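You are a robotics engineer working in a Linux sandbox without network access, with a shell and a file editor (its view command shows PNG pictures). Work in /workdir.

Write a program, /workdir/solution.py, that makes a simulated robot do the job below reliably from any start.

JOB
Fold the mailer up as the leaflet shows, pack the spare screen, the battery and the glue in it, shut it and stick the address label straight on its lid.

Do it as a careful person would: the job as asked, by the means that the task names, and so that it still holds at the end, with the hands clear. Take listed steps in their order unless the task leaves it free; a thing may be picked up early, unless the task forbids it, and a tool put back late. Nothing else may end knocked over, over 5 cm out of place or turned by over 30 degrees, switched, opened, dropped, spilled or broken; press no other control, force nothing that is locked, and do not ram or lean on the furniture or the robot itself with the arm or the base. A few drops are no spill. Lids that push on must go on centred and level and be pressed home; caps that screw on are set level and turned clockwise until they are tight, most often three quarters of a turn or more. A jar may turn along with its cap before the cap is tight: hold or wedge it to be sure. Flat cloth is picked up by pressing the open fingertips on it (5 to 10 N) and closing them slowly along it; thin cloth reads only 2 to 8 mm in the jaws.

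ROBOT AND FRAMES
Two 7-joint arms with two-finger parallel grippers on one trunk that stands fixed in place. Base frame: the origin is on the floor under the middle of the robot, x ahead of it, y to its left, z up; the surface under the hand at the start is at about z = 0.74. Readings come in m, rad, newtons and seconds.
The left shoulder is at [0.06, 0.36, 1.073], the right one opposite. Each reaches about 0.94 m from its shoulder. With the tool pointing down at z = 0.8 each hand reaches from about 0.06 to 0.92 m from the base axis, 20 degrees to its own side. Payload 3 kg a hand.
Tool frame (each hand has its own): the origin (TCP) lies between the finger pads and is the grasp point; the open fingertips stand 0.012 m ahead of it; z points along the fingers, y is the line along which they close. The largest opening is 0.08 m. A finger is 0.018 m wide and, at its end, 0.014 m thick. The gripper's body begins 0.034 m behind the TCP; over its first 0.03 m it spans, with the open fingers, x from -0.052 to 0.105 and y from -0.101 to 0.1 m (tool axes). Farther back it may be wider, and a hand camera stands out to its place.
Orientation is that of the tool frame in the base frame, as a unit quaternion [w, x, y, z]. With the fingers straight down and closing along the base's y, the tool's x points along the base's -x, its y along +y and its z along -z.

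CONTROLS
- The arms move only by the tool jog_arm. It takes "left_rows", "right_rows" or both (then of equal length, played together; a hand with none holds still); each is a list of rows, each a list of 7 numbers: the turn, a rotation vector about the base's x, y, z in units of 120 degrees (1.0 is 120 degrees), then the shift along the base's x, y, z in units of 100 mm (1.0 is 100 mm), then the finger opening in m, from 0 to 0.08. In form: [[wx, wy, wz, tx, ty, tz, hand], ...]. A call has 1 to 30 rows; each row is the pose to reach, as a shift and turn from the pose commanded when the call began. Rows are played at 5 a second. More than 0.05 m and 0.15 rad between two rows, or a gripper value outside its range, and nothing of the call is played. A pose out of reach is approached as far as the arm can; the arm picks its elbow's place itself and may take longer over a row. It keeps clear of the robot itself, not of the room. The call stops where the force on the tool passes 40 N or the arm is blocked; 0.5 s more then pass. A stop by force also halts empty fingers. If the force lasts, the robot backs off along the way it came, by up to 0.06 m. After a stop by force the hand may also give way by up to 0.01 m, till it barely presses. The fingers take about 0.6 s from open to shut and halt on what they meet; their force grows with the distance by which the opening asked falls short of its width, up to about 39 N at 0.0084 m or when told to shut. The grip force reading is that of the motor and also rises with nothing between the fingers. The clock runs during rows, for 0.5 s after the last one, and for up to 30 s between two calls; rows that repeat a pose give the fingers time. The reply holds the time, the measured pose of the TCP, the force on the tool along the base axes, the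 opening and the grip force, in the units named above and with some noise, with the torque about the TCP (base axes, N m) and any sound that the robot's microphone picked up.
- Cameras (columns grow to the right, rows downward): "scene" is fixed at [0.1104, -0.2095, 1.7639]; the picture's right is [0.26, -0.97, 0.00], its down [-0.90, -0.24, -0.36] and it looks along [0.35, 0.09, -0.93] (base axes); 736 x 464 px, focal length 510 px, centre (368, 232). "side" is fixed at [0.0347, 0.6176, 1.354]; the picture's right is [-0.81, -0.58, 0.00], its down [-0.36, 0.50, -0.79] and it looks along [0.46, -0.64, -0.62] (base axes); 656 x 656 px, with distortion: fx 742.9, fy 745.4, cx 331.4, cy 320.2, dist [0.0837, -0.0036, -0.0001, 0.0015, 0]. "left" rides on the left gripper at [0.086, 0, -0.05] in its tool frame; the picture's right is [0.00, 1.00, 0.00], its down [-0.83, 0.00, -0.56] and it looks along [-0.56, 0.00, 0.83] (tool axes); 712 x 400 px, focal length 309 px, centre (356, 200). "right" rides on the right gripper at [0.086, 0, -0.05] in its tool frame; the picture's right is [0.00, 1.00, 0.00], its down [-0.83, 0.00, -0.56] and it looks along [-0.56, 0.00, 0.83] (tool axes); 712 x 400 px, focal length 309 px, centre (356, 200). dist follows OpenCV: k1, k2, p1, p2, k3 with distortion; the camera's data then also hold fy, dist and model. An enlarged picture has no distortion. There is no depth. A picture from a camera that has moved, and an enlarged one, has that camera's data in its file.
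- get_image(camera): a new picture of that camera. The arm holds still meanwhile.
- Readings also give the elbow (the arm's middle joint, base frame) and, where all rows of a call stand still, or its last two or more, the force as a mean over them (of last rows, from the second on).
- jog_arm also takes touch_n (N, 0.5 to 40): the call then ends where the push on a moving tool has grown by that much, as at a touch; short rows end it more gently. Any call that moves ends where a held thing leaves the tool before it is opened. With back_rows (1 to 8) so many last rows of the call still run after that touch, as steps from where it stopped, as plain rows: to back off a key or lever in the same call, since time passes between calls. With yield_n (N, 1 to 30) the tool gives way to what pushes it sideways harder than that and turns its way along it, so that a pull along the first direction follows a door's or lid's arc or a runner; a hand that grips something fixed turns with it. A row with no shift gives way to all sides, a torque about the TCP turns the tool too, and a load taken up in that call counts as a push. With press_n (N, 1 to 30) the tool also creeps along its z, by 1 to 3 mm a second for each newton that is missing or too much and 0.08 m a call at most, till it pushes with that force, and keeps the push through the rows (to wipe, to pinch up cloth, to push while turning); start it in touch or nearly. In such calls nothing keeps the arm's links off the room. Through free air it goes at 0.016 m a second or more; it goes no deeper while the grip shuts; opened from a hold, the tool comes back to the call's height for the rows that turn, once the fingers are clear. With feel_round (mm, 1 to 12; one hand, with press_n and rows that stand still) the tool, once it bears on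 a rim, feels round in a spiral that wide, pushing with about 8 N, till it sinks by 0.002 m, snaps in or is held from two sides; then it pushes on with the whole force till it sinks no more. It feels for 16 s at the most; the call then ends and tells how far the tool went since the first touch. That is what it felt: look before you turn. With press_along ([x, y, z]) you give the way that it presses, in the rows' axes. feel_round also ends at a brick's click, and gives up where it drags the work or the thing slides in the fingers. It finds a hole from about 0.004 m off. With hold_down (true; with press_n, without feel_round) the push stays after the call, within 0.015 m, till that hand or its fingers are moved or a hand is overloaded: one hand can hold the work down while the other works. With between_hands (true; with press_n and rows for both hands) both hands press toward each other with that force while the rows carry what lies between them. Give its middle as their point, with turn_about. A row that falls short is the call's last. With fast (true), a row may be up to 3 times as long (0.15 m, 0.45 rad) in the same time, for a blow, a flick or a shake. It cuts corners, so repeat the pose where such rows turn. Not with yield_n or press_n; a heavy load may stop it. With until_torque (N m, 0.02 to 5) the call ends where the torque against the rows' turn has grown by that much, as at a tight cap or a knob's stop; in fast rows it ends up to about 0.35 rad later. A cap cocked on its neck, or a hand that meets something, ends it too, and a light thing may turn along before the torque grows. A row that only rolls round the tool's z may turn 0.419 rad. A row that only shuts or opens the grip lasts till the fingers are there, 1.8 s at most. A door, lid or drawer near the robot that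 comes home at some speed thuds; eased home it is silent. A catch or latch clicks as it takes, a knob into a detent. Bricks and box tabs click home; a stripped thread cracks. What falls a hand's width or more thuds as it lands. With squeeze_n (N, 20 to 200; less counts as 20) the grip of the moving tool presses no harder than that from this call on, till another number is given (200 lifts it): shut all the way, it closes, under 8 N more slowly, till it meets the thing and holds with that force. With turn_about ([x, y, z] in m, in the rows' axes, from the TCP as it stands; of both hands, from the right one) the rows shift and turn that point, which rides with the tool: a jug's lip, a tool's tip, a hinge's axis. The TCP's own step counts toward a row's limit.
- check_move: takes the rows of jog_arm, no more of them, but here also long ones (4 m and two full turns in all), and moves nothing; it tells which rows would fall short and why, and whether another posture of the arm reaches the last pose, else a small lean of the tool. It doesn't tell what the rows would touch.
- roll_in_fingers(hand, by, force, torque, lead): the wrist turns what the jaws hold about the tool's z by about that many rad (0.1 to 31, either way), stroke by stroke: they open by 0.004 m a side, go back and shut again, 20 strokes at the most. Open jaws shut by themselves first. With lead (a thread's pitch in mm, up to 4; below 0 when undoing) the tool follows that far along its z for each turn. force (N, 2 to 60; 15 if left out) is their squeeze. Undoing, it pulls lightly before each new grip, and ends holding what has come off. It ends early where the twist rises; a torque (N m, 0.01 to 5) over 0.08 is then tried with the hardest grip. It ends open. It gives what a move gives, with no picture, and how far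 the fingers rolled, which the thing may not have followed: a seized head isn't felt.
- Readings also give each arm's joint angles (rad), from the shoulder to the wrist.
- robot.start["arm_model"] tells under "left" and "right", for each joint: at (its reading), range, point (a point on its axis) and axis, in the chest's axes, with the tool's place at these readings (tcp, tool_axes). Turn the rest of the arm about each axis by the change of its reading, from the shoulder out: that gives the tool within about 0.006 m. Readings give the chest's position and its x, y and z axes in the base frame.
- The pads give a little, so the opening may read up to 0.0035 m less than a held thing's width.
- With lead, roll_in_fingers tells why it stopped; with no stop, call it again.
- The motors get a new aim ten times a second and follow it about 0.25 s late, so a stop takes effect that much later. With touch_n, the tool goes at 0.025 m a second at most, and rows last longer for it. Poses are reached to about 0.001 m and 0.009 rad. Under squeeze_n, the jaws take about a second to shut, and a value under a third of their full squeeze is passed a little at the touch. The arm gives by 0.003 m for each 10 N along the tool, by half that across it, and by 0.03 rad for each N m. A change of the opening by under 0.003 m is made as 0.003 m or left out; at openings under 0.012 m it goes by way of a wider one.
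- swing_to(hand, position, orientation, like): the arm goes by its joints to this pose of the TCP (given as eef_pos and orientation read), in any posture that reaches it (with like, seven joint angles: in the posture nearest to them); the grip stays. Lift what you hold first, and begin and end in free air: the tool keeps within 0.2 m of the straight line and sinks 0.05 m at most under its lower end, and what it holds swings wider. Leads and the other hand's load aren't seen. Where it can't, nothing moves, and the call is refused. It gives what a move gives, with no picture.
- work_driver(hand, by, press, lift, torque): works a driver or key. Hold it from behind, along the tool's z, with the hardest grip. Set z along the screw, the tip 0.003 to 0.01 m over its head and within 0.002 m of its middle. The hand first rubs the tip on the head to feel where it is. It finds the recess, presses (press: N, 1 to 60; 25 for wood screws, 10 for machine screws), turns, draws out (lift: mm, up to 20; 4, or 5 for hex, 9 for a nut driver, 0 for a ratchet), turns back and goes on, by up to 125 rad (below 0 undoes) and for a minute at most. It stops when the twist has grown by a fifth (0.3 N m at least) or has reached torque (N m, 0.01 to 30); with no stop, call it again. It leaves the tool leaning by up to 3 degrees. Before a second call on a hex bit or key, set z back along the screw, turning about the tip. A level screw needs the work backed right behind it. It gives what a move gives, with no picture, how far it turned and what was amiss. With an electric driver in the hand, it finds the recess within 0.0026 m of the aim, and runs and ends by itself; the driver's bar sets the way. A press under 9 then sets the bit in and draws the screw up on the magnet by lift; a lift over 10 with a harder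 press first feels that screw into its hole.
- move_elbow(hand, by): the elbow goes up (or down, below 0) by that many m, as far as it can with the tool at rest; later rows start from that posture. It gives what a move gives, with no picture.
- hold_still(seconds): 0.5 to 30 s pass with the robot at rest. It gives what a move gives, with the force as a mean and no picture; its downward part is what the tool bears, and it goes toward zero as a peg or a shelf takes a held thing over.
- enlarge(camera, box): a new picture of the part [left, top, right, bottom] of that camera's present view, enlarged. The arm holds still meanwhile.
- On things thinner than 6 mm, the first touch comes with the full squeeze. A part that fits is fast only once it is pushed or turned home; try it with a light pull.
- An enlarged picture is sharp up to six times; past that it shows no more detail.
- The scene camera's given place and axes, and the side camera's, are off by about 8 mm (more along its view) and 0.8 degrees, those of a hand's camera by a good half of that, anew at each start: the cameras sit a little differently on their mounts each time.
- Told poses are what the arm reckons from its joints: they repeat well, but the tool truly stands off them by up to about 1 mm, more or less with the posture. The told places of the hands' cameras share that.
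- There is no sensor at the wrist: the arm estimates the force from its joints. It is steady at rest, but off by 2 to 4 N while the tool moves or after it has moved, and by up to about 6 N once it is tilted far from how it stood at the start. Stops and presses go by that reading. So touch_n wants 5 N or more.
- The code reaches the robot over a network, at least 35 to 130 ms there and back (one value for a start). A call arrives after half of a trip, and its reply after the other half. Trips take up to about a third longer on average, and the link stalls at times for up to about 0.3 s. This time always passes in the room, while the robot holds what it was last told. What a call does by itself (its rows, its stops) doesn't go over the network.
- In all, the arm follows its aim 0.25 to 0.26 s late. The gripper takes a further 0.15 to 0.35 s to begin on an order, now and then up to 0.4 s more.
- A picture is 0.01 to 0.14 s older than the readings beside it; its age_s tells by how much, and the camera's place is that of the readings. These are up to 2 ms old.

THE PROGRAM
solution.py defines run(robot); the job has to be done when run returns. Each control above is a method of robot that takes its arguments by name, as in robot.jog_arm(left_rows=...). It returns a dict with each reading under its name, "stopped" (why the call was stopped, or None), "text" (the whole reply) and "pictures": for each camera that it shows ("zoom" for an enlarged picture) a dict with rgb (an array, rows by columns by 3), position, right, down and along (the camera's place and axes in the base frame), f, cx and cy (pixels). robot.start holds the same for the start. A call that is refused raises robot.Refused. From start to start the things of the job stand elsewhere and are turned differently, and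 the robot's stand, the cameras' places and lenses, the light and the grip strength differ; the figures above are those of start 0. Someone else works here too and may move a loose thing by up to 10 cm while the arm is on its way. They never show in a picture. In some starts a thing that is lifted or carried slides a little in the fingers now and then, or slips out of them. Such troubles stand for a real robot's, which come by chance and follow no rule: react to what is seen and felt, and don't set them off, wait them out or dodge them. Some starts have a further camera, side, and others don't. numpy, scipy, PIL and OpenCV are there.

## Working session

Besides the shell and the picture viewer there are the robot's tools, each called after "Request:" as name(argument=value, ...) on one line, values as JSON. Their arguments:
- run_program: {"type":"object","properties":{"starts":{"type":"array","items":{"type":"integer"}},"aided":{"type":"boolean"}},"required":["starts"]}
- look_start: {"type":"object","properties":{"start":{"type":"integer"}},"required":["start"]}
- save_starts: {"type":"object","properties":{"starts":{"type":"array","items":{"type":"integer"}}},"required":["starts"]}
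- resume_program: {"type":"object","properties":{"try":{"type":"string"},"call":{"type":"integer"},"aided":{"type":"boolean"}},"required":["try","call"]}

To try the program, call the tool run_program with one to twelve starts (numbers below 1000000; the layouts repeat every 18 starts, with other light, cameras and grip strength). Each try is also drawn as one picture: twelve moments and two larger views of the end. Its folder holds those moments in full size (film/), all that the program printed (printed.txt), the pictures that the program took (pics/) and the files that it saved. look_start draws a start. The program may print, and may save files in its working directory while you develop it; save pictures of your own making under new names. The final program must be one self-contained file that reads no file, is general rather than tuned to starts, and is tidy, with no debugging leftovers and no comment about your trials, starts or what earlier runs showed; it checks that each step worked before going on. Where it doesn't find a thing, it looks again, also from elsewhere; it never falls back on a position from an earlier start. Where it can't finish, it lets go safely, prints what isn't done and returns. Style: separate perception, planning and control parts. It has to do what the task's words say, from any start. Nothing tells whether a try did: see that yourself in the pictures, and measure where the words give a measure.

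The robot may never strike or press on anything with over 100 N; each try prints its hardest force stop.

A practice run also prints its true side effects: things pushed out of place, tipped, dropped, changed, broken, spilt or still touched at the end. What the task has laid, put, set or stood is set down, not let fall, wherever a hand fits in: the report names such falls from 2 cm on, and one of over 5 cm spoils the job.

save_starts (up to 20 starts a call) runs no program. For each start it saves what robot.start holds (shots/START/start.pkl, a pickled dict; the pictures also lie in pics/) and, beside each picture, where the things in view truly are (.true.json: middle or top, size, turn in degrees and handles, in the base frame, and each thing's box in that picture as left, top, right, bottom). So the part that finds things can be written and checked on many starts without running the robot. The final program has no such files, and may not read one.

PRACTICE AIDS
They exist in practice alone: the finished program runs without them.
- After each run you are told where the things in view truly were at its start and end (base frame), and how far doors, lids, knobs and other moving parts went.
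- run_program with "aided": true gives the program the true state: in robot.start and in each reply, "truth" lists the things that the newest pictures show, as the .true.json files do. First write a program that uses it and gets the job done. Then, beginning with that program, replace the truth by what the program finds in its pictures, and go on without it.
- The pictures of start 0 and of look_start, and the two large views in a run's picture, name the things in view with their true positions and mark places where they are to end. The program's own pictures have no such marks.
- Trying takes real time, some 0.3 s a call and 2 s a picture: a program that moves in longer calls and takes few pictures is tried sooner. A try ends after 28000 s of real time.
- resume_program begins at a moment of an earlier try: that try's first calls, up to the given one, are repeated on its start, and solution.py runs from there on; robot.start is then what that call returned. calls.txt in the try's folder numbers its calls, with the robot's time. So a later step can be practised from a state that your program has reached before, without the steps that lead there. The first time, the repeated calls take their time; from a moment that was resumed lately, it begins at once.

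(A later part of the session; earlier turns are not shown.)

```bash
cd /workdir; cat src/e_rig.py src/d2_poses.py
```

```text
# ======================================================================================================
# Control: the arms
# ======================================================================================================

class Rig:
    """Moves the hands through poses and takes pictures."""
    TIP_AHEAD = 12.0
    MAX_ROWS = 30
    GIVE = vec(0.15, 0.15, 0.3)     # mm for each newton, along the tool's axes

    def __init__(self, robot):
        self.robot = robot
        self.reply = robot.hold_still(seconds=0.5)
        self.aim = {hand: self.measured(hand) for hand in HANDS}
        self.clicks = 0

    def measured(self, hand):
        w, x, y, z = self.reply[hand + '_orientation']
        axes = Rotation.from_quat([x, y, z, w]).as_matrix()
        tcp = (np.array(self.reply[hand + '_eef_pos']) - TABLE_TOP) * 1000
        return Pose(tcp + self.TIP_AHEAD * axes[:, 2], axes, np.clip(self.reply[hand + '_opening'] * 1000, 0, 80))

    def force(self, hand):
        return np.array(self.reply[hand + '_contact_force'])

    def tcp(self, pose):
        return pose.tip - self.TIP_AHEAD * pose.axes[:, 2]

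    def rows(self, hand, path):
        start = self.aim[hand]
        return [[*map(float, turn_between(start.axes, pose.axes) / 120),
                 *map(float, (self.tcp(pose) - self.tcp(start)) / 100), float(pose.opening) / 1000] for pose in path]

    def sampled(self, hand, poses, step):
        """The way through the poses, cut into pieces that are short enough for one row each."""
        path, last = [], self.aim[hand]
        for pose in poses:
            spin = turn_between(last.axes, pose.axes)
            count = max(1, int(np.ceil(max(norm(pose.tip - last.tip) / step, norm(spin) / 7) - 1e-9)))
            span = min(335, norm(wrist(hand, last)), norm(wrist(hand, pose)))
            path += [kept_from_shoulder(hand, Pose(last.tip + (pose.tip - last.tip) * part, turn(spin, part) @ last.axes, pose.opening), span)
                     for part in np.linspace(0, 1, count + 1)[1:]]
            last = pose
        return path

    def move(self, step=32, carrying=False, **named):
        """Takes a list of poses for either hand or both, and options of jog_arm."""
        paths = {hand: self.sampled(hand, named.pop(hand), step) for hand in HANDS if hand in named}
        count = max(map(len, paths.values()))
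        paths = {hand: path + path[-1:] * (count - len(path)) for hand, path in paths.items()}
        interruptions = 0
        while any(paths.values()):
            rows = {hand + '_rows': self.rows(hand, path[:self.MAX_ROWS]) for hand, path in paths.items()}
            self.jog(**rows, **named)
            self.clicks += 'click' in self.reply['text']
            short = max(norm(self.measured(hand).tip - path[:self.MAX_ROWS][-1].tip) for hand, path in paths.items())
            stopped = self.reply['stopped'] or ('out of reach' in self.reply['text'] and short > 8 and 'out of reach')
            if stopped:
                paths = self.after_stop(paths)
                interruptions += 1
                jolted = [hand for hand in HANDS if hand not in paths and f'({hand} hand)' in stopped]
                if interruptions > 4 or not (jolted or ('left the tool' in stopped and not carrying)):
                    raise Trouble('a move was cut short: ' + re.split('[;]| [(]the ', stopped)[0])
                for hand in jolted:
                    self.press_again(hand)
                continue
            for hand, path in paths.items():
                self.aim[hand] = path[:self.MAX_ROWS][-1]
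                paths[hand] = path[self.MAX_ROWS:]

    def jog(self, **arguments):
        try:
            self.reply = self.robot.jog_arm(**arguments)
        except self.robot.Refused as refusal:
            raise Trouble(f'a move was refused: {refusal}') from refusal

    def after_stop(self, paths):
        """Reckons the aims from where the hands stand and how they are loaded. Returns what is left of the paths."""
        for hand in paths:
            here = self.measured(hand)
            self.aim[hand] = here.moved(-here.axes @ (self.GIVE * (self.force(hand) @ here.axes)))
        done = min(range(min(self.MAX_ROWS, *map(len, paths.values()))),
                   key=lambda i: sum(norm(path[i].tip - self.aim[hand].tip) for hand, path in paths.items()))
        return {hand: path[done:] for hand, path in paths.items()}

    def press_again(self, hand):
        """A hand that holds the work down gives way at a jolt. This brings it back."""
        aim = self.aim[hand]
        self.after_stop({hand: [aim]})
        self.go(hand, aim, step=1.5)

    def go(self, hand, *poses, **options):
        return self.move(**{hand: list(poses)}, **options)

    def push(self, hand, *poses, **options):
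        """Moves as far as the hand gets. Returns how far short of the last pose it has stopped."""
        with contextlib.suppress(Trouble):
            self.go(hand, *poses, **options)
        return norm(self.aim[hand].tip - poses[-1].tip)

    def feel(self, hand, *poses, **options):
        """Moves gently, till the hand touches something."""
        return self.push(hand, *poses, touch_n=8, step=5, **options)

    def swing(self, hand, pose, like):
        """Goes to a pose by the joints, in the posture nearest to `like`. Returns whether it has got there."""
        x, y, z, w = map(float, Rotation.from_matrix(pose.axes).as_quat())
        try:
            self.reply = self.robot.swing_to(hand=hand, position=list(map(float, self.tcp(pose) / 1000 + TABLE_TOP)),
                                             orientation=[w, x, y, z], like=list(like))
        except self.robot.Refused:
            return False
        self.aim[hand] = self.measured(hand) if self.reply['stopped'] else pose.opened(self.aim[hand].opening)
        return not self.reply['stopped']

    def set_jaws(self, hand, opening, **options):
        self.go(hand, self.aim[hand].opened(opening), **options)

    def wait(self, seconds):
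        self.reply = self.robot.hold_still(seconds=seconds)

    def picture(self, camera):
        return self.robot.get_image(camera=camera)['pictures'][camera]


# ======================================================================================================
# Planning: the poses of the hands
# ======================================================================================================

FINGER = 13.3
HOME_POSTURE = (0.2, 0.0, 0.0, 2.3, 0.0, 0.9, -1.4)


def home_pose(hand):
    return WORLD.pose(vec(450, 0, 330) + 270 * OUTWARD[hand], EZ, OUTWARD[hand], 80)


def survey_pose(hand, shift=0.0):
    return WORLD.pose(vec(380 + shift, 0, 450) + (300 + shift) * OUTWARD[hand], lean(EX, 10), -EX, 80)


def look_pose(hand, mailer, ahead=0):
    """High beside the mailer, with the camera looking in at it."""
    low, high = (-80, 350) if hand == 'left' else (-250, 170)
    middle = np.clip(mailer.frame.point((0, 25, 0)), (400, low, 0), (600, high, 0))
    return WORLD.pose(middle + 175 * OUTWARD[hand] + vec(ahead, 0, 300), EZ, OUTWARD[hand], 80)


def jaw(frame, point, tilt, opening, out=EX, camera=-EY, inner=False, forward=0):
    """Jaws that close along `out` and lean that way. The point is the tip of the outer finger's pad, or with
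    `inner` that of the inner finger's back."""
    nod = turn(EX, forward)
    across = nod @ (out * cos(tilt) - EZ * sin(tilt))
    distance = -opening / 2 - FINGER if inner else opening / 2
    return frame.pose(vec(*point) - across * distance, nod @ lean(out, tilt), nod @ camera, opening)


def nose(frame, point, out, tilt=0):
    """Both fingertips side by side, with their inner edges at the point."""
    across = out * cos(tilt) - EZ * sin(tilt)
    return frame.pose(vec(*point) + 8.5 * across, lean(out, tilt), across, 60)


def fingertip(frame, point, up, camera, opening, along, ahead):
    """A hand with a given spot of its tips at the point: `ahead` toward the camera and `along` the jaws.
    It is raised as far as the tips need to clear flat card."""
    up = unit(up)
    camera = unit(camera - up * (up @ camera))
    pose = frame.pose(vec(*point) - camera * ahead - np.cross(up, camera) * along, up, camera, opening)
    lowest = pose.tip[2] - abs(pose.axes[2, :2]) @ (9, opening / 2 + FINGER)
    return pose.moved(max(0, CARD + 1.5 - lowest) * EZ)


class EndWalls:
    """The front wall is worked by the right hand; the tuck flap, and the back wall by way of it, by the left."""

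    def __init__(self, mailer):
        self.mailer, self.frame = mailer, mailer.frame.side('left')

    def front(self, y, z, tilt=2.5):
        return jaw(self.frame, (22, y, z), tilt, 80, -EY, EX)

    def back(self, y, z, tilt=2.5):
        return jaw(self.frame, (0, y, z), tilt, 80, EY, -EX)

    def front_stop(self, y, z):
        return nose(self.frame, (0, y, z), -EY)

    def back_stop(self, y, z):
        return nose(self.frame, (0, y, z), EY)

    def hold(self, z):
        return Side(self.mailer, 'left').hold_flat(z)

    @staticmethod
    def level(z):
        """The lean that keeps the idle finger just over the card while the working one is at height z."""
        return max(-10, np.degrees(np.arcsin((3.5 - z) / (80 if z < 3.5 else 93))))

    def front_lift(self, angle, squeeze):
        z = 0.5 + (64 - squeeze) * sin(angle)
        return self.front(-46 - (67 - squeeze) * cos(angle), z - 1, self.level(z))

    def tuck_lift(self, angle, squeeze):
        z = 0.5 + (59 - squeeze) * sin(angle)
        return self.back(205.5 + (62 - squeeze) * cos(angle), z - 2.5, self.level(z))

    def front_fold(self, angle):
        """Nearly upright while the wall is low, so as not to lift the mailer by it."""
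        tilt = np.interp(angle, (70, 115), (8, 28))
        edge, slope = BLANK.but({'front': angle}).spot('front', 0, -113, 0), max(angle, 90 - tilt)
        return nose(self.frame, (0, edge[1] + 10 * cos(slope), max(5, edge[2] - 10 * sin(slope))), -EY, tilt)

    def back_fold(self, angle):
        give = np.clip(0.8 * angle, 0, 8)
        angles = {'back': angle, 'lid': give, 'tuck': self.mailer['tuck'] + 0.35 * give}
        edge, slope = BLANK.but(angles).spot('tuck', 0, 267.5, 0), max(sum(angles.values()), 68)
        return nose(self.frame, (0, edge[1] - 12 * cos(slope), max(8, edge[2] - 12 * sin(slope))), EY, 22)

    def back_press(self, angle, radius=55):
        """On the outer face of the back wall, or further out on the lid."""
        return nose(self.frame, BLANK.but({'back': angle}).spot('back', 0, 49 + radius, 0), EY, 22)


class Side:
    """The poses in which a hand works on its own side of the mailer. x leads outward on that side."""
    BACK_EAR_SWEEP = ((140, 42, 30), (125, 30, 30), (112, 19, 31), (100, 13, 33), (86, 12, 35), (73, 14, 37), (64, 19, 38), (54, 29, 38))
    # Ways of the fingers at a side wall, all at one y: x and z, the lean, the opening and the lean toward the robot.
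    AHEAD_OF_WING = -16
    SCOOP_FROM_TABLE = ((228, 12, 8, 0), (215, 19, 15, 0), (205, 34, 26, 0), (193, 50, 38, 0))
    SCOOP_OVER = ((178, 64, 45, 0), (157, 76, 45, 25), (132, 86, 45, 50))
    WALL_UP = ((148, 43, 45, 50), (122, 44, 45, 50), (105, 46, 45, 50), (91, 48, 45, 48))
    LINING_DOWN = ((91, 47, 30, 43, 3), (90.5, 48, 15, 39, 6), (90.3, 50, 3, 36, 8))
    BACKING = (91, 50, 55, 50)
    BACKING_OFF = ((100, 45, 50, 80), (190, 35, 45, 80), (230, 120, 20, 80))
    # The wing's angle, and the place of the fingertips along the lid's x and z. It allows for the lid giving way.
    WING_STROKE = ((-15, 117, -31.4), (0, 117, -19.4), (10, 119.3, -2), (20, 119, 16), (30, 116.9, 31), (50, 110.1, 46),
                   (70, 97.2, 51), (90, 82.7, 48), (110, 65.8, 42), (130, 53.8, 34.2), (150, 45.5, 26.9))
    # The ear's angle, the radius and height of a spot on it, the hand's lean toward the robot and the spot of its tips.
    FRONT_EAR_STROKE = ((-75, 30, 42, 0.33, FINGER, -8.5), (-55, 36, 19, 0.33, -FINGER, -8.5), (15, 36, 19, 0.33, -FINGER, -8.5),
                        (60, 36, 22, 0.33, -FINGER, -8.5), (80, 34, 26, 0.3, -FINGER, -8.5), (105, 31, 32, 0.15, -FINGER, 8.5),
                        (150, 34, 32, 0, -FINGER, 8.5))

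    def __init__(self, mailer, hand):
        self.mailer, self.frame = mailer, mailer.frame.side(hand)

    def shift(self, pose, *by):
        return self.frame.shift(pose, *by)

    def hold_flat(self, z):
        """Over the lining of a side wall that still lies flat."""
        return nose(self.frame, (178, 0, z + 17 * sin(15)), EX, 15)

    def on_ear(self, wall, angle, radius, height):
        """A point on the outer face of an ear."""
        shape = BLANK.but({wall: min(self.mailer[wall], 88), f'right {wall} ear': angle})
        return shape.spot(f'right {wall} ear', 85 + radius, (49 + height) * (1 if wall == 'back' else -1), 0)

    def front_ear(self, angle):
        radius, height, forward, *spot = interpolated(self.FRONT_EAR_STROKE, angle)
        return fingertip(self.frame, self.on_ear('front', angle, radius, height), vec(0.42, -forward, 1), -EY, 0, *spot)

    def back_ear(self, angle):
        """Between the open jaws, for the hand's body to stay in front of the wing."""
        return fingertip(self.frame, self.on_ear('back', angle, 37, 22), vec(0.58, -0.1, 1), EX, 80, 40, -8.5)

    def back_ear_sweep(self, *point):
        """The camera is held back till it can pass in front of the other ear."""
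        camera = vec(np.interp(point[0], (73, 100), (0, 0.25)), -1, 0)
        return fingertip(self.frame, point, vec(0.4, -0.55, 1), camera, 0, -FINGER, 0)

    def at_end(self, x, z, tilt=4, opening=54):
        """The outer finger's pad at the tab on the end of the lining."""
        return jaw(self.frame, (x, -3, z), tilt, opening)

    def lining_lift(self, angle, squeeze):
        return self.at_end(156.5 + (69 - squeeze) * cos(angle), (69 - squeeze) * sin(angle))

    def scoop(self, x, z, tilt, opening):
        return jaw(self.frame, (x, self.AHEAD_OF_WING, z), tilt, opening, inner=True)

    def claw(self, x, z, tilt, opening, forward=0):
        """The outer finger stands the wall up while the inner one turns the lining down."""
        return jaw(self.frame, (x, self.AHEAD_OF_WING, z), tilt, opening, forward=forward)

    def pinch(self, z, opening):
        return self.claw(85 + opening / 2, z, 0, opening, 8)

    def tuck_grip(self, opening, lift=0, slant=0, **angles):
        shape = BLANK.but({name: angles.get(name, self.mailer[name]) for name in ('back', 'lid', 'tuck')})
        up = shape.placed()['tuck'][0] @ heading(90 - slant)
        return self.frame.pose(shape.spot('tuck', 65 * sin(slant), 243.5 + lift, CARD / 2), up, EX, opening)

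    def wing_push(self, angle):
        shape = BLANK.but({'back': 90, 'lid': self.mailer['lid']})
        axes = shape.placed()['lid'][0]
        x, z = interpolated(self.WING_STROKE, angle)
        return self.frame.pose(shape.spot('lid', x, 171, z), axes @ lean(EX, 62), axes @ lean(-EX, 28), 0)

    def rim_hold(self, depth):
        return self.frame.pose(vec(90, 0, 68) - lean(EX, 42) * depth, lean(EX, 42), EX, 60)

    def label_pin(self, z):
        return fingertip(self.frame, (0, 30, z), vec(0.4, 0.85, 1), EY, 0, -FINGER, 8.5)

    def label_press(self, *point):
        return self.frame.pose(point, EZ, EX, 0)

    def label_watch(self):
        return self.frame.pose((135, 85, 160), EZ, EX, 80)


def over_box(frame, x, y, z, opening):
    return frame.pose((x, y, z), EZ, -EX, opening)


def lid_swing(frame, lid, tuck, back=0):
    """The front finger's back on the tuck flap: it swings the lid over and keeps the flap turned in."""
    point = BLANK.but({'back': 90, 'lid': lid, 'tuck': tuck}).spot('tuck', 0, 251.5 - FINGER * (lid + tuck >= 90), -back)
    return over_box(frame, -5, point[1] + 25 + FINGER * (lid + tuck < 90), point[2], 50)


class Grasp(namedtuple('Grasp', 'way offset pitch')):
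    """Across an item, 7 mm deep, with the camera toward one of its ends and the fingers `offset` that way."""

    def pose(self, item, lift, opening):
        height = item.get('z', 0) + item.parts['body'].height - 7 + lift
        return item.frame.pose((self.way * self.offset, 0, height), lean(EX * self.way, self.pitch), EX * self.way, opening)


ANY_OFFSET = (0, 15, -15, 28, -28)


def awkwardness(pose, table):
    """How far the left hand lacks reach, room or roll for a pose."""
    return (max(0, 10 - reach_margin('left', pose)) + max(0, 5 - hand_room(table, pose)) / 2
            + 100 * max(0, -pose.axes[:, 0] @ unit(vec(-0.3, 1, 0))))


def plan_grasp(item, offsets, others, table, pitches=(0, 15, -15, 28, -28)):
    """The best of the grasps whose fingers come down clear of the other items, or None."""
    def clear(grasp):
        ground = [(grasp.way * grasp.offset + x, side * (width + y), 0) for x in (-12, 12) for y in (8, 18, 28) for side in (1, -1)]
        return table.read(neighbours, item.frame.point(ground)) > 2

    def cost(grasp):
        return awkwardness(grasp.pose(item, 0, 0), table) + abs(grasp.pitch) / 10 + abs(grasp.offset) / 4

    width, neighbours = item.parts['body'].corners[:, 1].max(), table.distance_from(others)
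    return min(filter(clear, itertools.starmap(Grasp, itertools.product((1, -1), offsets, pitches))), key=cost, default=None)


def plan_drag(item, offset, others, mailer, table):
    """A pose with the fingertips on an item's top, and a short free way to where a hand has room to take the item."""
    neighbours, crowd = table.distance_from(others), table.distance_from([*others, mailer])

    def cost(shift):
        swept = np.vstack([footprint(item) + shift * part for part in (0.4, 0.7, 1)])
        grasp = min((Grasp(way, offset, 0).pose(item.moved(shift), 0, 0) for way in (1, -1)), key=partial(awkwardness, table=table))
        margins = (3 * table.read(crowd, swept) - 15, 3 * table.room(swept), 3 * table.support(swept), hand_room(table, grasp) - 20,
                   table.read(neighbours, footprint(item.moved(shift), True)) - 10)
        return norm(shift) - 10 * np.minimum(margins, 0).sum()

    presses = [item.frame.pose((0, 0, item.parts['body'].height - 2.2), EZ, heading(angle), 0) for angle in range(0, 360, 15)]
    return (min(presses, key=lambda pose: awkwardness(pose, table) - min(hand_room(table, pose), 50) / 10),
            min((heading(angle) * length for angle in range(0, 360, 15) for length in range(20, 121, 20)), key=cost))


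# The items are stacked in this order. They are held near one end and tilted, for the hand to stay clear of the walls.
Stowage = namedtuple('Stowage', 'floor roll pitch offset')
STOWAGE = {'spare screen': Stowage(3, 0, 22, 54), 'battery': Stowage(19, 3, 12, 30), 'glue': Stowage(35, 5, 0, 0)}


def stow_pose(frame, name, opening, lift=0):
    floor, roll, pitch, offset = STOWAGE[name]
    axes, half = turn(EX, roll) @ turn(EY, pitch), vec(*ITEM_SIZES[name]) / 2
    middle = vec(0, 0, floor + 0.5 + lift + abs(axes[2]) @ half)
    return frame.pose(middle + axes @ vec(-offset, 0, half[2] - 7), axes[:, 2], -axes[:, 0], opening)


# The places of the fingertips along the label and over the table, and their opening. In the pinch, the lower pad
# follows the arc on which the label's free end bends up, so that it does not shove the label back.
LABEL_PINCH = ((-24, 71, 40), (-22.7, 79.2, 34), (-24.2, 84, 27), (-24.2, 88.1, 19), (-23.3, 90.2, 12), (-26.3, 87, 0))
LABEL_PEEL = ((-20, 100, 0), (-5, 120, 0), (10, 140, 0), (15, 150, 0))
LABEL_LAYING = ((-12, 145, 0), (-10, 124, 0), (-15, 108, 0), (-22.5, 93, 0))
LID_TOP = 67.5


def label_grip(frame, swivel, y, z, opening):
    """The jaws hold the label's free end at a slope. The hand is swivelled outward in the plane of its pads."""
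    axes = turn(EX, -45) @ turn(EZ, swivel)
    return frame.pose((0, y, z), axes @ -EY, axes @ -EX, opening)


def off_plane(pose):
    """The angle by which the right hand points to the left of its arm's plane."""
    x, y, _ = wrist('right', pose)
    return np.degrees(np.arcsin(unit((-y, x, 0)) @ pose.axes[:, 2])) - 5


def leaning_posture(pose):
    """For the right hand to point away from the robot, its forearm has to be rolled one way or the other."""
    return (0.0, 0.2, -0.1, 2.4, 2.0, 0.7, -0.7) if off_plane(pose) > 0 else (0.0, 0.4, 0.7, 2.4, -2.0, 0.7, -2.2)


def plan_swivel(feeder, mailer):
    """A swivel that keeps the wrist away from the shoulder, and the forearm's roll away from its ends."""
    def strain(frame, swivel, way):
        poses = [label_grip(frame, swivel, *at) for at in way]
        return max(max(0, 10 - reach_margin('right', pose)) + max(0, 22 - abs(off_plane(pose))) for pose in poses)

    return min(range(-15, 56, 5), key=lambda swivel: (
        strain(feeder, swivel, LABEL_PINCH) + strain(mailer, swivel, LABEL_LAYING) + abs(swivel - 10) / 6))


def corrected(used, wanted, seen):
    """Working in the frame `used` has put a thing where it is `seen`. In this frame it will come where it is wanted."""
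    return Frame(*wanted.point(seen.local(used.origin))[:2], used.yaw + wrap(wanted.yaw - seen.yaw))
```

```bash
cd /workdir; cat src/a_geometry.py src/b_model.py exp/dbg.py exp/sub.py
```

```text
"""Folds a mailer from its flat blank, packs it, shuts it and sticks the address label on its lid.

Lengths are in mm and angles in degrees. The world frame is the robot's base frame, raised to the table top.
The mailer's frame lies in the middle of its floor, with x toward its right wall and y toward its back wall.
"""
import contextlib
import itertools
import re
from collections import namedtuple
from functools import partial

import cv2
import numpy as np
from scipy import ndimage, stats
from scipy.spatial.transform import Rotation

# ======================================================================================================
# Geometry
# ======================================================================================================

EX, EY, EZ = np.eye(3)
TABLE_TOP = np.array([0.0, 0.0, 0.74])
HANDS = ('left', 'right')
OTHER = {'left': 'right', 'right': 'left'}
SIGN = {'left': -1, 'right': 1}


class Trouble(Exception):
    """A step has gone wrong."""


def vec(*values):
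    return np.array(values, float)


def sin(angle):
    return np.sin(np.radians(angle))


def cos(angle):
    return np.cos(np.radians(angle))


def norm(v):
    return float(np.linalg.norm(v))


def unit(v):
    return np.asarray(v, float) / norm(v)


def wrap(angle, period=360):
    return (angle + period / 2) % period - period / 2


def turn(axis, angle=1.0):
    """The rotation by angle * |axis| about axis."""
    return cv2.Rodrigues(np.radians(angle * np.asarray(axis, float)))[0]


def turn_between(a, b):
    """The rotation vector that takes the axes a to the axes b."""
    return np.degrees(Rotation.from_matrix(b @ a.T).as_rotvec())


def heading(angle):
    return vec(cos(angle), sin(angle), 0)


def lean(toward, angle):
    return EZ * cos(angle) + unit(toward) * sin(angle)


def interpolated(rows, first):
    """The rest of the row of a table that begins with the given value."""
    keys, *columns = np.transpose(rows)
    return [np.interp(first, keys, column) for column in columns]


def rectangle(x0, x1, y0, y1):
    return [(x0, y0), (x1, y0), (x1, y1), (x0, y1)]


class Pose(namedtuple('Pose', 'tip axes opening')):
    """A hand in the world: the point between its fingertips, its tool axes and its opening."""

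    def moved(self, shift):
        return self._replace(tip=self.tip + shift)

    def opened(self, opening):
        return self._replace(opening=opening)


class Frame:
    """An upright frame on the table. Mirrored in x, it lets one routine serve either side of the mailer."""

    def __init__(self, x=0.0, y=0.0, yaw=0.0, mirror=1):
        self.origin, self.yaw = vec(x, y, 0), yaw
        self.axes = turn(EZ, yaw) @ np.diag([mirror, 1.0, 1.0])

    def side(self, hand):
        return Frame(*self.origin[:2], self.yaw, SIGN[hand])

    def point(self, p):
        return np.asarray(p, float) @ self.axes.T + self.origin

    def local(self, p):
        return (np.asarray(p, float) - self.origin) @ self.axes

    def pose(self, tip, up, camera, opening):
        """up leads from the fingertips to the wrist, camera to the side on which the hand's camera rides."""
        z = -self.axes @ unit(up)
        x = self.axes @ camera
        x = unit(x - z * (x @ z))
        return Pose(self.point(tip), np.c_[x, np.cross(z, x), z], opening)

    def shift(self, pose, *by):
        return pose.moved(self.axes @ vec(*by))


WORLD = Frame()


# ======================================================================================================
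# Models of the things
# ======================================================================================================

class Part:
    """An upright prism. A panel of the mailer also hangs from a parent, by a crease through a point along an axis."""

    def __init__(self, corners, height, parent=None, crease=None, axis=None):
        self.corners, self.height = np.array(corners, float), height
        self.parent, self.crease, self.axis = parent, crease, axis
        points, tangents = [], []
        for a, b in zip(self.corners, np.roll(self.corners, -1, axis=0)):
            count = int(norm(b - a) / 6) + 1
            points += [a + (b - a) * (k + 0.5) / count for k in range(count)]
            tangents += [unit(b - a)] * count
        self.edge, self.tangent = np.pad(points, ((0, 0), (0, 1))), np.pad(tangents, ((0, 0), (0, 1)))
        self.solid = np.array([(x, y, z) for z in (0, height) for x, y in self.corners])


CARD = 3.0


def blank_panels():
    def panel(corners, parent, crease, axis, flip=(1, 1)):
        return Part(np.array(corners) * flip, CARD, parent, vec(*crease, CARD / 2), vec(*axis, 0))

    panels = {
        'floor': Part(rectangle(-88, 88, -49, 49), CARD),
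        'front': panel(rectangle(-86.5, 86.5, -113, -49), 'floor', (0, -49), (-1, 0)),
        'back': panel(rectangle(-86.5, 86.5, 49, 114), 'floor', (0, 49), (1, 0)),
        'lid': panel(rectangle(-78.5, 78.5, 114, 208.5), 'back', (0, 114), (1, 0)),
        'tuck': panel([(-73, 208.5), (73, 208.5), (73, 248), (67, 261), (52, 267.5), (-52, 267.5), (-67, 261),
                       (-73, 248)], 'lid', (0, 208.5), (1, 0))}
    ear = [(85, 52.6), (126, 52.6), (130, 57), (130, 97), (106, 112), (85, 113)]
    lining = [(160.1, -47), (222.5, -43), (222.5, -9.5), (225.5, -9.5), (225.5, 9.5), (222.5, 9.5), (222.5, 43),
              (160.1, 47)]
    wing = [(77, 118), (90, 120), (105, 129), (120, 142), (134, 158), (134, 184), (77, 204)]
    for side, s in SIGN.items():
        for name, corners, parent, x, flip_y in (
                ('wall', rectangle(88.4, 153.1, -50.5, 50.5), 'floor', 88.4, 1),
                ('rim', rectangle(153.1, 160.1, -47.5, 47.5), side + ' wall', 153.1, 1),
                ('lining', lining, side + ' rim', 160.1, 1),
                ('front ear', ear, 'front', 85, -1),
                ('back ear', ear, 'back', 85, 1),
                ('wing', wing, 'lid', 77, 1)):
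            panels[f'{side} {name}'] = panel(corners, parent, (x * s, 0), (0, -s), (s, flip_y))
    return panels


class Thing(dict):
    """Where a thing lies: its x, y, yaw and perhaps z, and the angles of its creases under the panels' names."""

    def __init__(self, parts, state):
        super().__init__({name: 0.0 for name, part in parts.items() if part.parent}, **state)
        self.parts = parts

    def but(self, changes):
        return Thing(self.parts, {**self, **changes})

    def at(self, frame):
        return self.but(dict(x=frame.origin[0], y=frame.origin[1], yaw=frame.yaw))

    def moved(self, shift):
        return self.but(dict(x=self['x'] + shift[0], y=self['y'] + shift[1]))

    @property
    def frame(self):
        return Frame(self['x'], self['y'], self['yaw'])

    def placed(self):
        """The axes and the origin of every part, in the world."""
        places = {}
        for name, part in self.parts.items():
            if part.parent is None:
                places[name] = turn(EZ, self['yaw']), vec(self['x'], self['y'], self.get('z', 0))
            else:
                axes, origin = places[part.parent]
                folded = axes @ turn(part.axis, self[name])
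                places[name] = folded, origin + (axes - folded) @ part.crease
        return places

    def spot(self, name, *point):
        axes, origin = self.placed()[name]
        return axes @ vec(*point) + origin

    def solids(self):
        return [self.parts[name].solid @ axes.T + origin for name, (axes, origin) in self.placed().items()]

    def outline(self):
        return np.vstack([self.parts[name].edge @ axes.T + origin for name, (axes, origin) in self.placed().items()])


def block(length, width, height, y=0.0):
    return {'body': Part(rectangle(-length / 2, length / 2, y - width / 2, y + width / 2), height)}


def fingers(hand):
    """The corners of two solids that amply hold the fingers of a hand."""
    corners = np.array([(x, hand.opening / 2 + y, z) for x in (-14, 14) for y, z in ((-4, 4), (19, 4), (-4, -46), (34, -46))])
    return [hand.tip + (corners * (1, side, 1)) @ hand.axes.T for side in (1, -1)]


def side_angles(side, wall, rim, lining):
    return {side + ' wall': wall, side + ' rim': rim, side + ' lining': lining}


# A side wall is locked, or it has sprung back from there, or it has hardly been lifted.
SIDE_STATES = ((90, 90, 90), (43, 25, 45), (70, 60, 60), (20, 15, 35), (2, 5, 60), (2, 5, 20), (0, 0, 8))
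PANELS = blank_panels()
BLANK = Thing(PANELS, dict(x=0.0, y=0.0, yaw=0.0))
ITEM_SIZES = {'spare screen': (132, 58, 16), 'battery': (85, 48, 16), 'glue': (115, 24, 18)}
ITEM_COLOURS = {'spare screen': 'orange', 'battery': 'blue', 'glue': 'pale'}
LABEL = block(60, 85, 0)
LABEL_END = block(60, 25, 0, y=30)
FEEDER_HEIGHT = 75
FEEDER = block(120, 118, FEEDER_HEIGHT, y=40)


# ---------------- development only
import builtins, pickle, time, sys
np.set_printoptions(precision=0, suppress=True, linewidth=200)
_log=open('log.txt','w',buffering=1)
def log(*a): builtins.print(*a,file=_log)
_NAMES={'front wall':'front','back wall':'back','lid':'lid','tuck flap':'tuck'}
for _s in HANDS:
    for _a,_b in (('front ear','front ear'),('back ear','back ear'),('outer wall','wall'),('wall top','rim'),('inner wall','lining'),('lid wing','wing')): _NAMES[f'{_s} {_a}']=f'{_s} {_b}'
def short(n): return {'front':'F','back':'B','lid':'LID','tuck':'T'}.get(n) or n[0].upper()+{'front ear':'fe','back ear':'be','wall':'ow','rim':'top','lining':'iw','wing':'wing'}[n.split(' ',1)[1]]
def arm_balls(model,q,side):
    R=np.eye(3); t=np.zeros(3); P=[]; Ax=[]
    for p,a,d in zip(np.array(model['point']),np.array(model['axis']),np.array(q)-model['at']):
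        P.append(R@p+t); Ax.append(R@a); Rj=turn(a,np.degrees(d)); t=t+R@(p-Rj@p); R=R@Rj
    tcp=R@np.array(model['tcp'])+t; up=unit(P[6]-tcp); w=P[5]; f=Ax[4]*np.sign(Ax[4]@(P[3]-w)); s=-Ax[5]*side
    caps={'elbow':(P[3]-Ax[3]*0.06,P[3]+Ax[3]*0.06,0.06),'fore':(w+f*0.36,w+f*0.2,0.06),'blade':(w+f*0.2+s*0.06,w+s*0.085,0.042),'l6':(w+s*0.05,w-s*0.0,0.055),'l7':(tcp+up*0.11,tcp+up*0.25,0.047)}
    out={k:(np.linspace(a,b,9),r) for k,(a,b,r) in caps.items()}
    y=R@np.array(model['tool_axes'])[1]; out['hand']=(np.linspace(tcp+up*0.07-y*0.075,tcp+up*0.07+y*0.075,9),0.03)
    return out
class Spy:
    """counts calls, keeps the newest truth, notes forces, joint limits and the gap between the arms"""
    def __init__(s,robot,n=0):
        s.robot=robot; s.start=robot.start; s.Refused=robot.Refused; s.n=n; s.T={}; s.fresh={}; s.fmax=0; s.gap=(999,''); s.lim=(9,''); s.last=robot.start
        s.arms=robot.start.get('arm_model') or pickle.load(open('/workdir/shots/0/start.pkl','rb'))['arm_model']
    def __getattr__(s,name):
        def call(**k):
            r=getattr(s.robot,name)(**k); s.n+=1
            for t in r.get('truth',[]): s.T[t['name']]=t; s.fresh[t['name']]=s.n
            if r.get('stopped'): log(f'  #{s.n} STOP',r['stopped'][:130])
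            if name!='check_move' and 'out of reach' in r['text']: log(f'  #{s.n}',[l[:200] for l in r['text'].split('\n') if 'reach' in l])
            for l in r['text'].split('\n'):
                if 'heard' in l: log(f'  #{s.n}',l[:80])
            if 'left_eef_pos' in r:
                s.last=r; s.fmax=max(s.fmax,*[norm(r[h+'_contact_force']) for h in HANDS])
                a,b=(arm_balls(s.arms[h],r[h+'_joint angles'],g) for h,g in (('left',1),('right',-1)))
                s.gap=min(s.gap,*[(round(1000*(np.linalg.norm(A[:,None]-B,axis=2).min()-ra-rb)),f'{i}/{j}#{s.n}') for i,(A,ra) in a.items() for j,(B,rb) in b.items()])
                for h in HANDS:
                    q=np.array(r[h+'_joint angles']); lo,hi=np.array(s.arms[h]['range']).T; m=np.minimum(q-lo,hi-q); s.lim=min(s.lim,(round(float(m.min()),2),f'{h[0]}q{m.argmin()+1}#{s.n}'))
            if TRACE and name in('jog_arm','hold_still'): log(f'    #{s.n}',*[f'{h[0]}F{np.array(r[h+"_contact_force"])}o{r[h+"_opening"]*1000:.0f}' for h in HANDS],s.angles(s.n))
            return r
        return call
    def true(s,since): return {_NAMES[n[7:]]:t['now'] for n,t in s.T.items() if 'now' in t and s.fresh[n]>=since}
    def angles(s,since): return ' '.join(f'{short(k)}={v:.0f}' for k,v in s.true(since).items() if abs(v)>1.5)
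TRACE=False
Rig.joints=lambda s,h: list(s.reply[h+'_joint angles'])
_look=Job.look; _track=track; _shares=[]
def track(*a,**k):
    r=_track(*a,**k); _shares.append(0 if r is None else filling(r,a[1],'card')); return r
def look(self,*a,**k):
    choices=list(self.unsure); unsure={n for o in choices for d in o for n in d}; before=self.mailer; _look(self,*a,**k); spy=self.rig.robot; m=self.mailer; T=spy.true(spy.n-8); t=spy.T.get('mailer')
    s=f"#{spy.n} look {m['x']:.0f},{m['y']:.0f},{wrap(m['yaw']):.0f} s{_shares[-1]:.2f}"
    if t and spy.fresh['mailer']>=spy.n-8: s+=f" err {m['x']-t['centre'][0]*1000:.0f},{m['y']-t['centre'][1]*1000:.0f},{wrap(m['yaw']-t['yaw']):.0f}"+(f" tilt{t['tilt']}" if t['tilt'] else '')
    s+=' '+' '.join(f'{short(k)}={m[k]:.0f}'+(f'({T[k]:.0f})' if k in T else '') for k in PANELS if k in m and (k in unsure or (k in T and abs(T[k]-m[k])>5)))
    s+=f' |F{spy.fmax:.0f}'+(f' gap{spy.gap}' if spy.gap[0]<30 else '')+(f' lim{spy.lim}' if spy.lim[0]<0.15 else ''); spy.fmax=0; spy.gap=(999,''); spy.lim=(9,'')
    if m['tuck']>45 and m['lid']<0 and m['left wing']>60: s+=' in '+','.join('%.2f'%filling(Thing(block(*ITEM_SIZES[n]),dict(z=STOWAGE[n].floor)).at(m.frame),self.views,ITEM_COLOURS[n]) for n in STOWAGE)
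    log(s); self.saved[spy.n]=pickle.dumps({k:v for k,v in self.__dict__.items() if k in('mailer','label','crosswise','square','items','cameras','busy','lid_home')})
    open(f'state{spy.n}.pkl','wb').write(self.saved[spy.n]); pickle.dump((before,choices,T,t),open(f'truth{spy.n}.pkl','wb'))
Job.look=look; Job.saved={}
def _announce(name):
    f=getattr(Job,name)
    def g(self,*a,**k):
        log(f'#{self.rig.robot.n} {name}',*[x for x in a if isinstance(x,(str,int))]); return f(self,*a,**k)
    setattr(Job,name,g)
for _n in list(Job.__dict__):
    if _n.split('_')[0] in('crease','straighten','raise','carry','fold','lock','set','bend','pack','shut','stick','press','peel','withdraw','drag') and _n not in('carry','press_rim'): _announce(_n)
_survey=Job.survey
def survey(self):
    _survey(self); T=self.rig.robot.T
    e=lambda b,n,p: vec(b['x']-T[n]['centre'][0]*1000,b['y']-T[n]['centre'][1]*1000,wrap(b['yaw']-T[n]['yaw'],p)) if n in T else ''
    log('survey',e(self.mailer,'mailer',360),*[e(i,n,180) for n,i in self.items.items()],e(self.label,'address label',360),'places',*[(p['x'],p['y'],round(self.table.room(p.outline()))) for p in (self.crosswise,self.square)])
    pickle.dump({k:v for k,v in self.__dict__.items() if k in('mailer','label','crosswise','square','items','cameras')},open(f'state{self.rig.robot.n}.pkl','wb'))
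    t=self.table; np.savez_compressed('table.npz',free=t.free.astype('f2'),inward=t.inward.astype('f2'))
Job.survey=survey
_update=Job.update
def update(self,name,seen):
    d=_update(self,name,seen); spy=self.rig.robot; t=spy.T.get(name); i=self.items[name]
    e=vec(i['x']-t['centre'][0]*1000,i['y']-t['centre'][1]*1000,wrap(i['yaw']-t['yaw'],180)) if t else vec(0,0,0)
    if d>15 or abs(e).max()>7: log(f'located #{spy.n} {name} moved {d:.0f} err',e)
    return d
Job.update=update
import types
_m=sys.modules.setdefault('jobmod',types.ModuleType('jobmod'))
for _c in (Thing,Part,Camera): _c.__module__='jobmod'; setattr(_m,_c.__name__,_c)
_run=run
def run(robot): guarded(lambda: _run(Spy(robot)))
RESUME=None
def resumed(robot,folder,n):
    import glob
    folder=glob.glob(f'/workdir/runs/{folder}')[0]
    job=Job(Spy(robot,n)); job.__dict__.update(pickle.load(open(f'{folder}/state{n}.pkl','rb')))
    t=job.table=Table.__new__(Table); t.top=TopView([]); d=np.load(f'{folder}/table.npz'); t.free,t.inward=d['free'].astype(float),d['inward'].astype(float)
    np.savez_compressed('table.npz',**d)
    return job
def tell(job,tag=''):
    rig=job.rig; spy=rig.robot; f=job.mailer.frame; t=spy.T['mailer']
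    log(f'#{spy.n}',tag,*[f'{h[0]}e{f.local(rig.measured(h).tip)-f.local(rig.aim[h].tip)}F{f.axes.T@rig.force(h)}o{rig.measured(h).opening:.1f}g{rig.reply[h+"_gripper_force"]:.0f}' for h in HANDS if norm(rig.force(h))>5.5],
        f"box{f.local(np.array(t['centre'])*1000-(0,0,740))}y{wrap(t['yaw']-f.yaw):.0f}t{t['tilt']}",spy.angles(spy.n),f'gap{spy.gap}' if spy.gap[0]<40 else ''); spy.gap=(999,'')
def go_on(job,first):
    S=job.steps(); job.look()
    for s in S[[i for i,s in enumerate(S) if first in s.name][0]:]: job.achieve(s)
    log('ALL DONE')
_fl=find_laid_label
def find_laid_label(parts,frame,*a):
    r=_fl(parts,frame,*a)
    if r: log('laid',np.round(frame.local(r.frame.origin)[:2]),round(r['yaw']-frame.yaw,1))
    return r
def guarded(f):
    try: f()
    except Trouble as e: log('TROUBLE',e)
def traced(job):
    move=job.rig.move
    def m(*a,**k):
        try: return move(*a,**k)
        finally: tell(job,' '.join(f'{h[0]}{job.mailer.frame.side(h).local(k[h][-1].tip)}' for h in HANDS if h in k))
    job.rig.move=m
def q(rig,tag=''): log(tag,*[f"{h[0]}{np.round(np.array(rig.joints(h))*100)}" for h in HANDS])
def probe(job,hand='left'):
    rig=job.rig; f=job.mailer.frame.side(hand); p=rig.aim[hand]
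    Rig.move(rig,**{hand:[p.moved(EZ*max(0,120-p.tip[2])),f.pose((30,-90,110),vec(0.2,-0.3,1),-EY,30)]}); tell(job,'probe')
def qtraced(job,*hands):
    move=job.rig.move
    def m(*a,**k):
        try: return move(*a,**k)
        finally: log(f'#{job.rig.robot.n}',*[f"{h[0]}{job.mailer.frame.side(h).local(k[h][-1].tip)}q{np.round(np.array(job.rig.joints(h))*100)}".replace('.','') for h in hands if h in k])
    job.rig.move=m
_plh=Job.press_lining_home
def plh(self,hand):
    _plh(self,hand); T=self.rig.robot.true(self.rig.robot.n); log('rim %s/%s'%tuple(round(T.get(f'{hand} {p}',-1)) for p in('rim','lining')))
Job.press_lining_home=plh
def ears(job):
    """F and B from the ears' true middles"""
    spy=job.rig.robot; t=spy.T['mailer']; f=Frame(t['centre'][0]*1000,t['centre'][1]*1000,t['yaw']); out=''
    for w,s in (('front',-1),('back',1)):
        P=[f.local(np.array(spy.T[n]['centre'])*1000-(0,0,740)) for h in HANDS if spy.fresh.get(n:=f'mailer {h} {w} ear',0)>=spy.n]
        if P: p=np.mean(P,axis=0); out+=f' {w[0].upper()}~{np.degrees(np.arctan2(p[2]-1.5,s*p[1]-49))-35.4:.0f}'
    return out
def stepwise(job,**k):
    """every pose of a move in a call of its own"""
    move=job.rig.move
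    def m(**k):
        P={h:k.pop(h) for h in HANDS if h in k}
        for i in range(max(map(len,P.values()))):
            try: move(**{h:[p[min(i,len(p)-1)]] for h,p in P.items()},**k)
            finally: tell(job,' '.join(f'{h[0]}{job.mailer.frame.side(h).local(p[min(i,len(p)-1)].tip)}' for h,p in P.items())+ears(job))
    job.rig.move=m
def label_traced(job):
    move=job.rig.move
    def m(*a,**k):
        try: return move(*a,**k)
        finally:
            rig=job.rig; spy=rig.robot; t=spy.T.get('address label'); f=job.label.frame if rig.aim['right'].tip[1]<-200 else job.mailer.frame
            log(f'#{spy.n}',*[f"{h[0]}{f.local(rig.measured(h).tip)}o{rig.measured(h).opening:.1f}F{f.axes.T@rig.force(h)}" for h in HANDS if h in k],
                t and spy.fresh['address label']==spy.n and f"label {np.round(f.local(np.array(t['centre'])*1000-(0,0,740)),1).tolist()} y{wrap(t['yaw']-f.yaw):.0f} t{t['tilt']}",f'gap{spy.gap}' if spy.gap[0]<40 else ''); spy.gap=(999,'')
    job.rig.move=m
def sub(f,a,b):
    s=open(f).read(); assert s.count(a)==1,(f,a[:60],s.count(a)); open(f,'w').write(s.replace(a,b))
def between(f,a,b,new):
    s=open(f).read(); assert s.count(a)==1,(f,a,s.count(a)); i=s.index(a); j=s.index(b,i) if b else len(s); open(f,'w').write(s[:i]+new+s[j:])
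J='/workdir/src/f_job.py'; P='/workdir/src/c_perception.py'; L='/workdir/src/d1_layout.py'; Q='/workdir/src/d2_poses.py'; R='/workdir/src/e_rig.py'; M='/workdir/src/b_model.py'; G='/workdir/src/a_geometry.py'; D='/workdir/exp/dbg.py'
```

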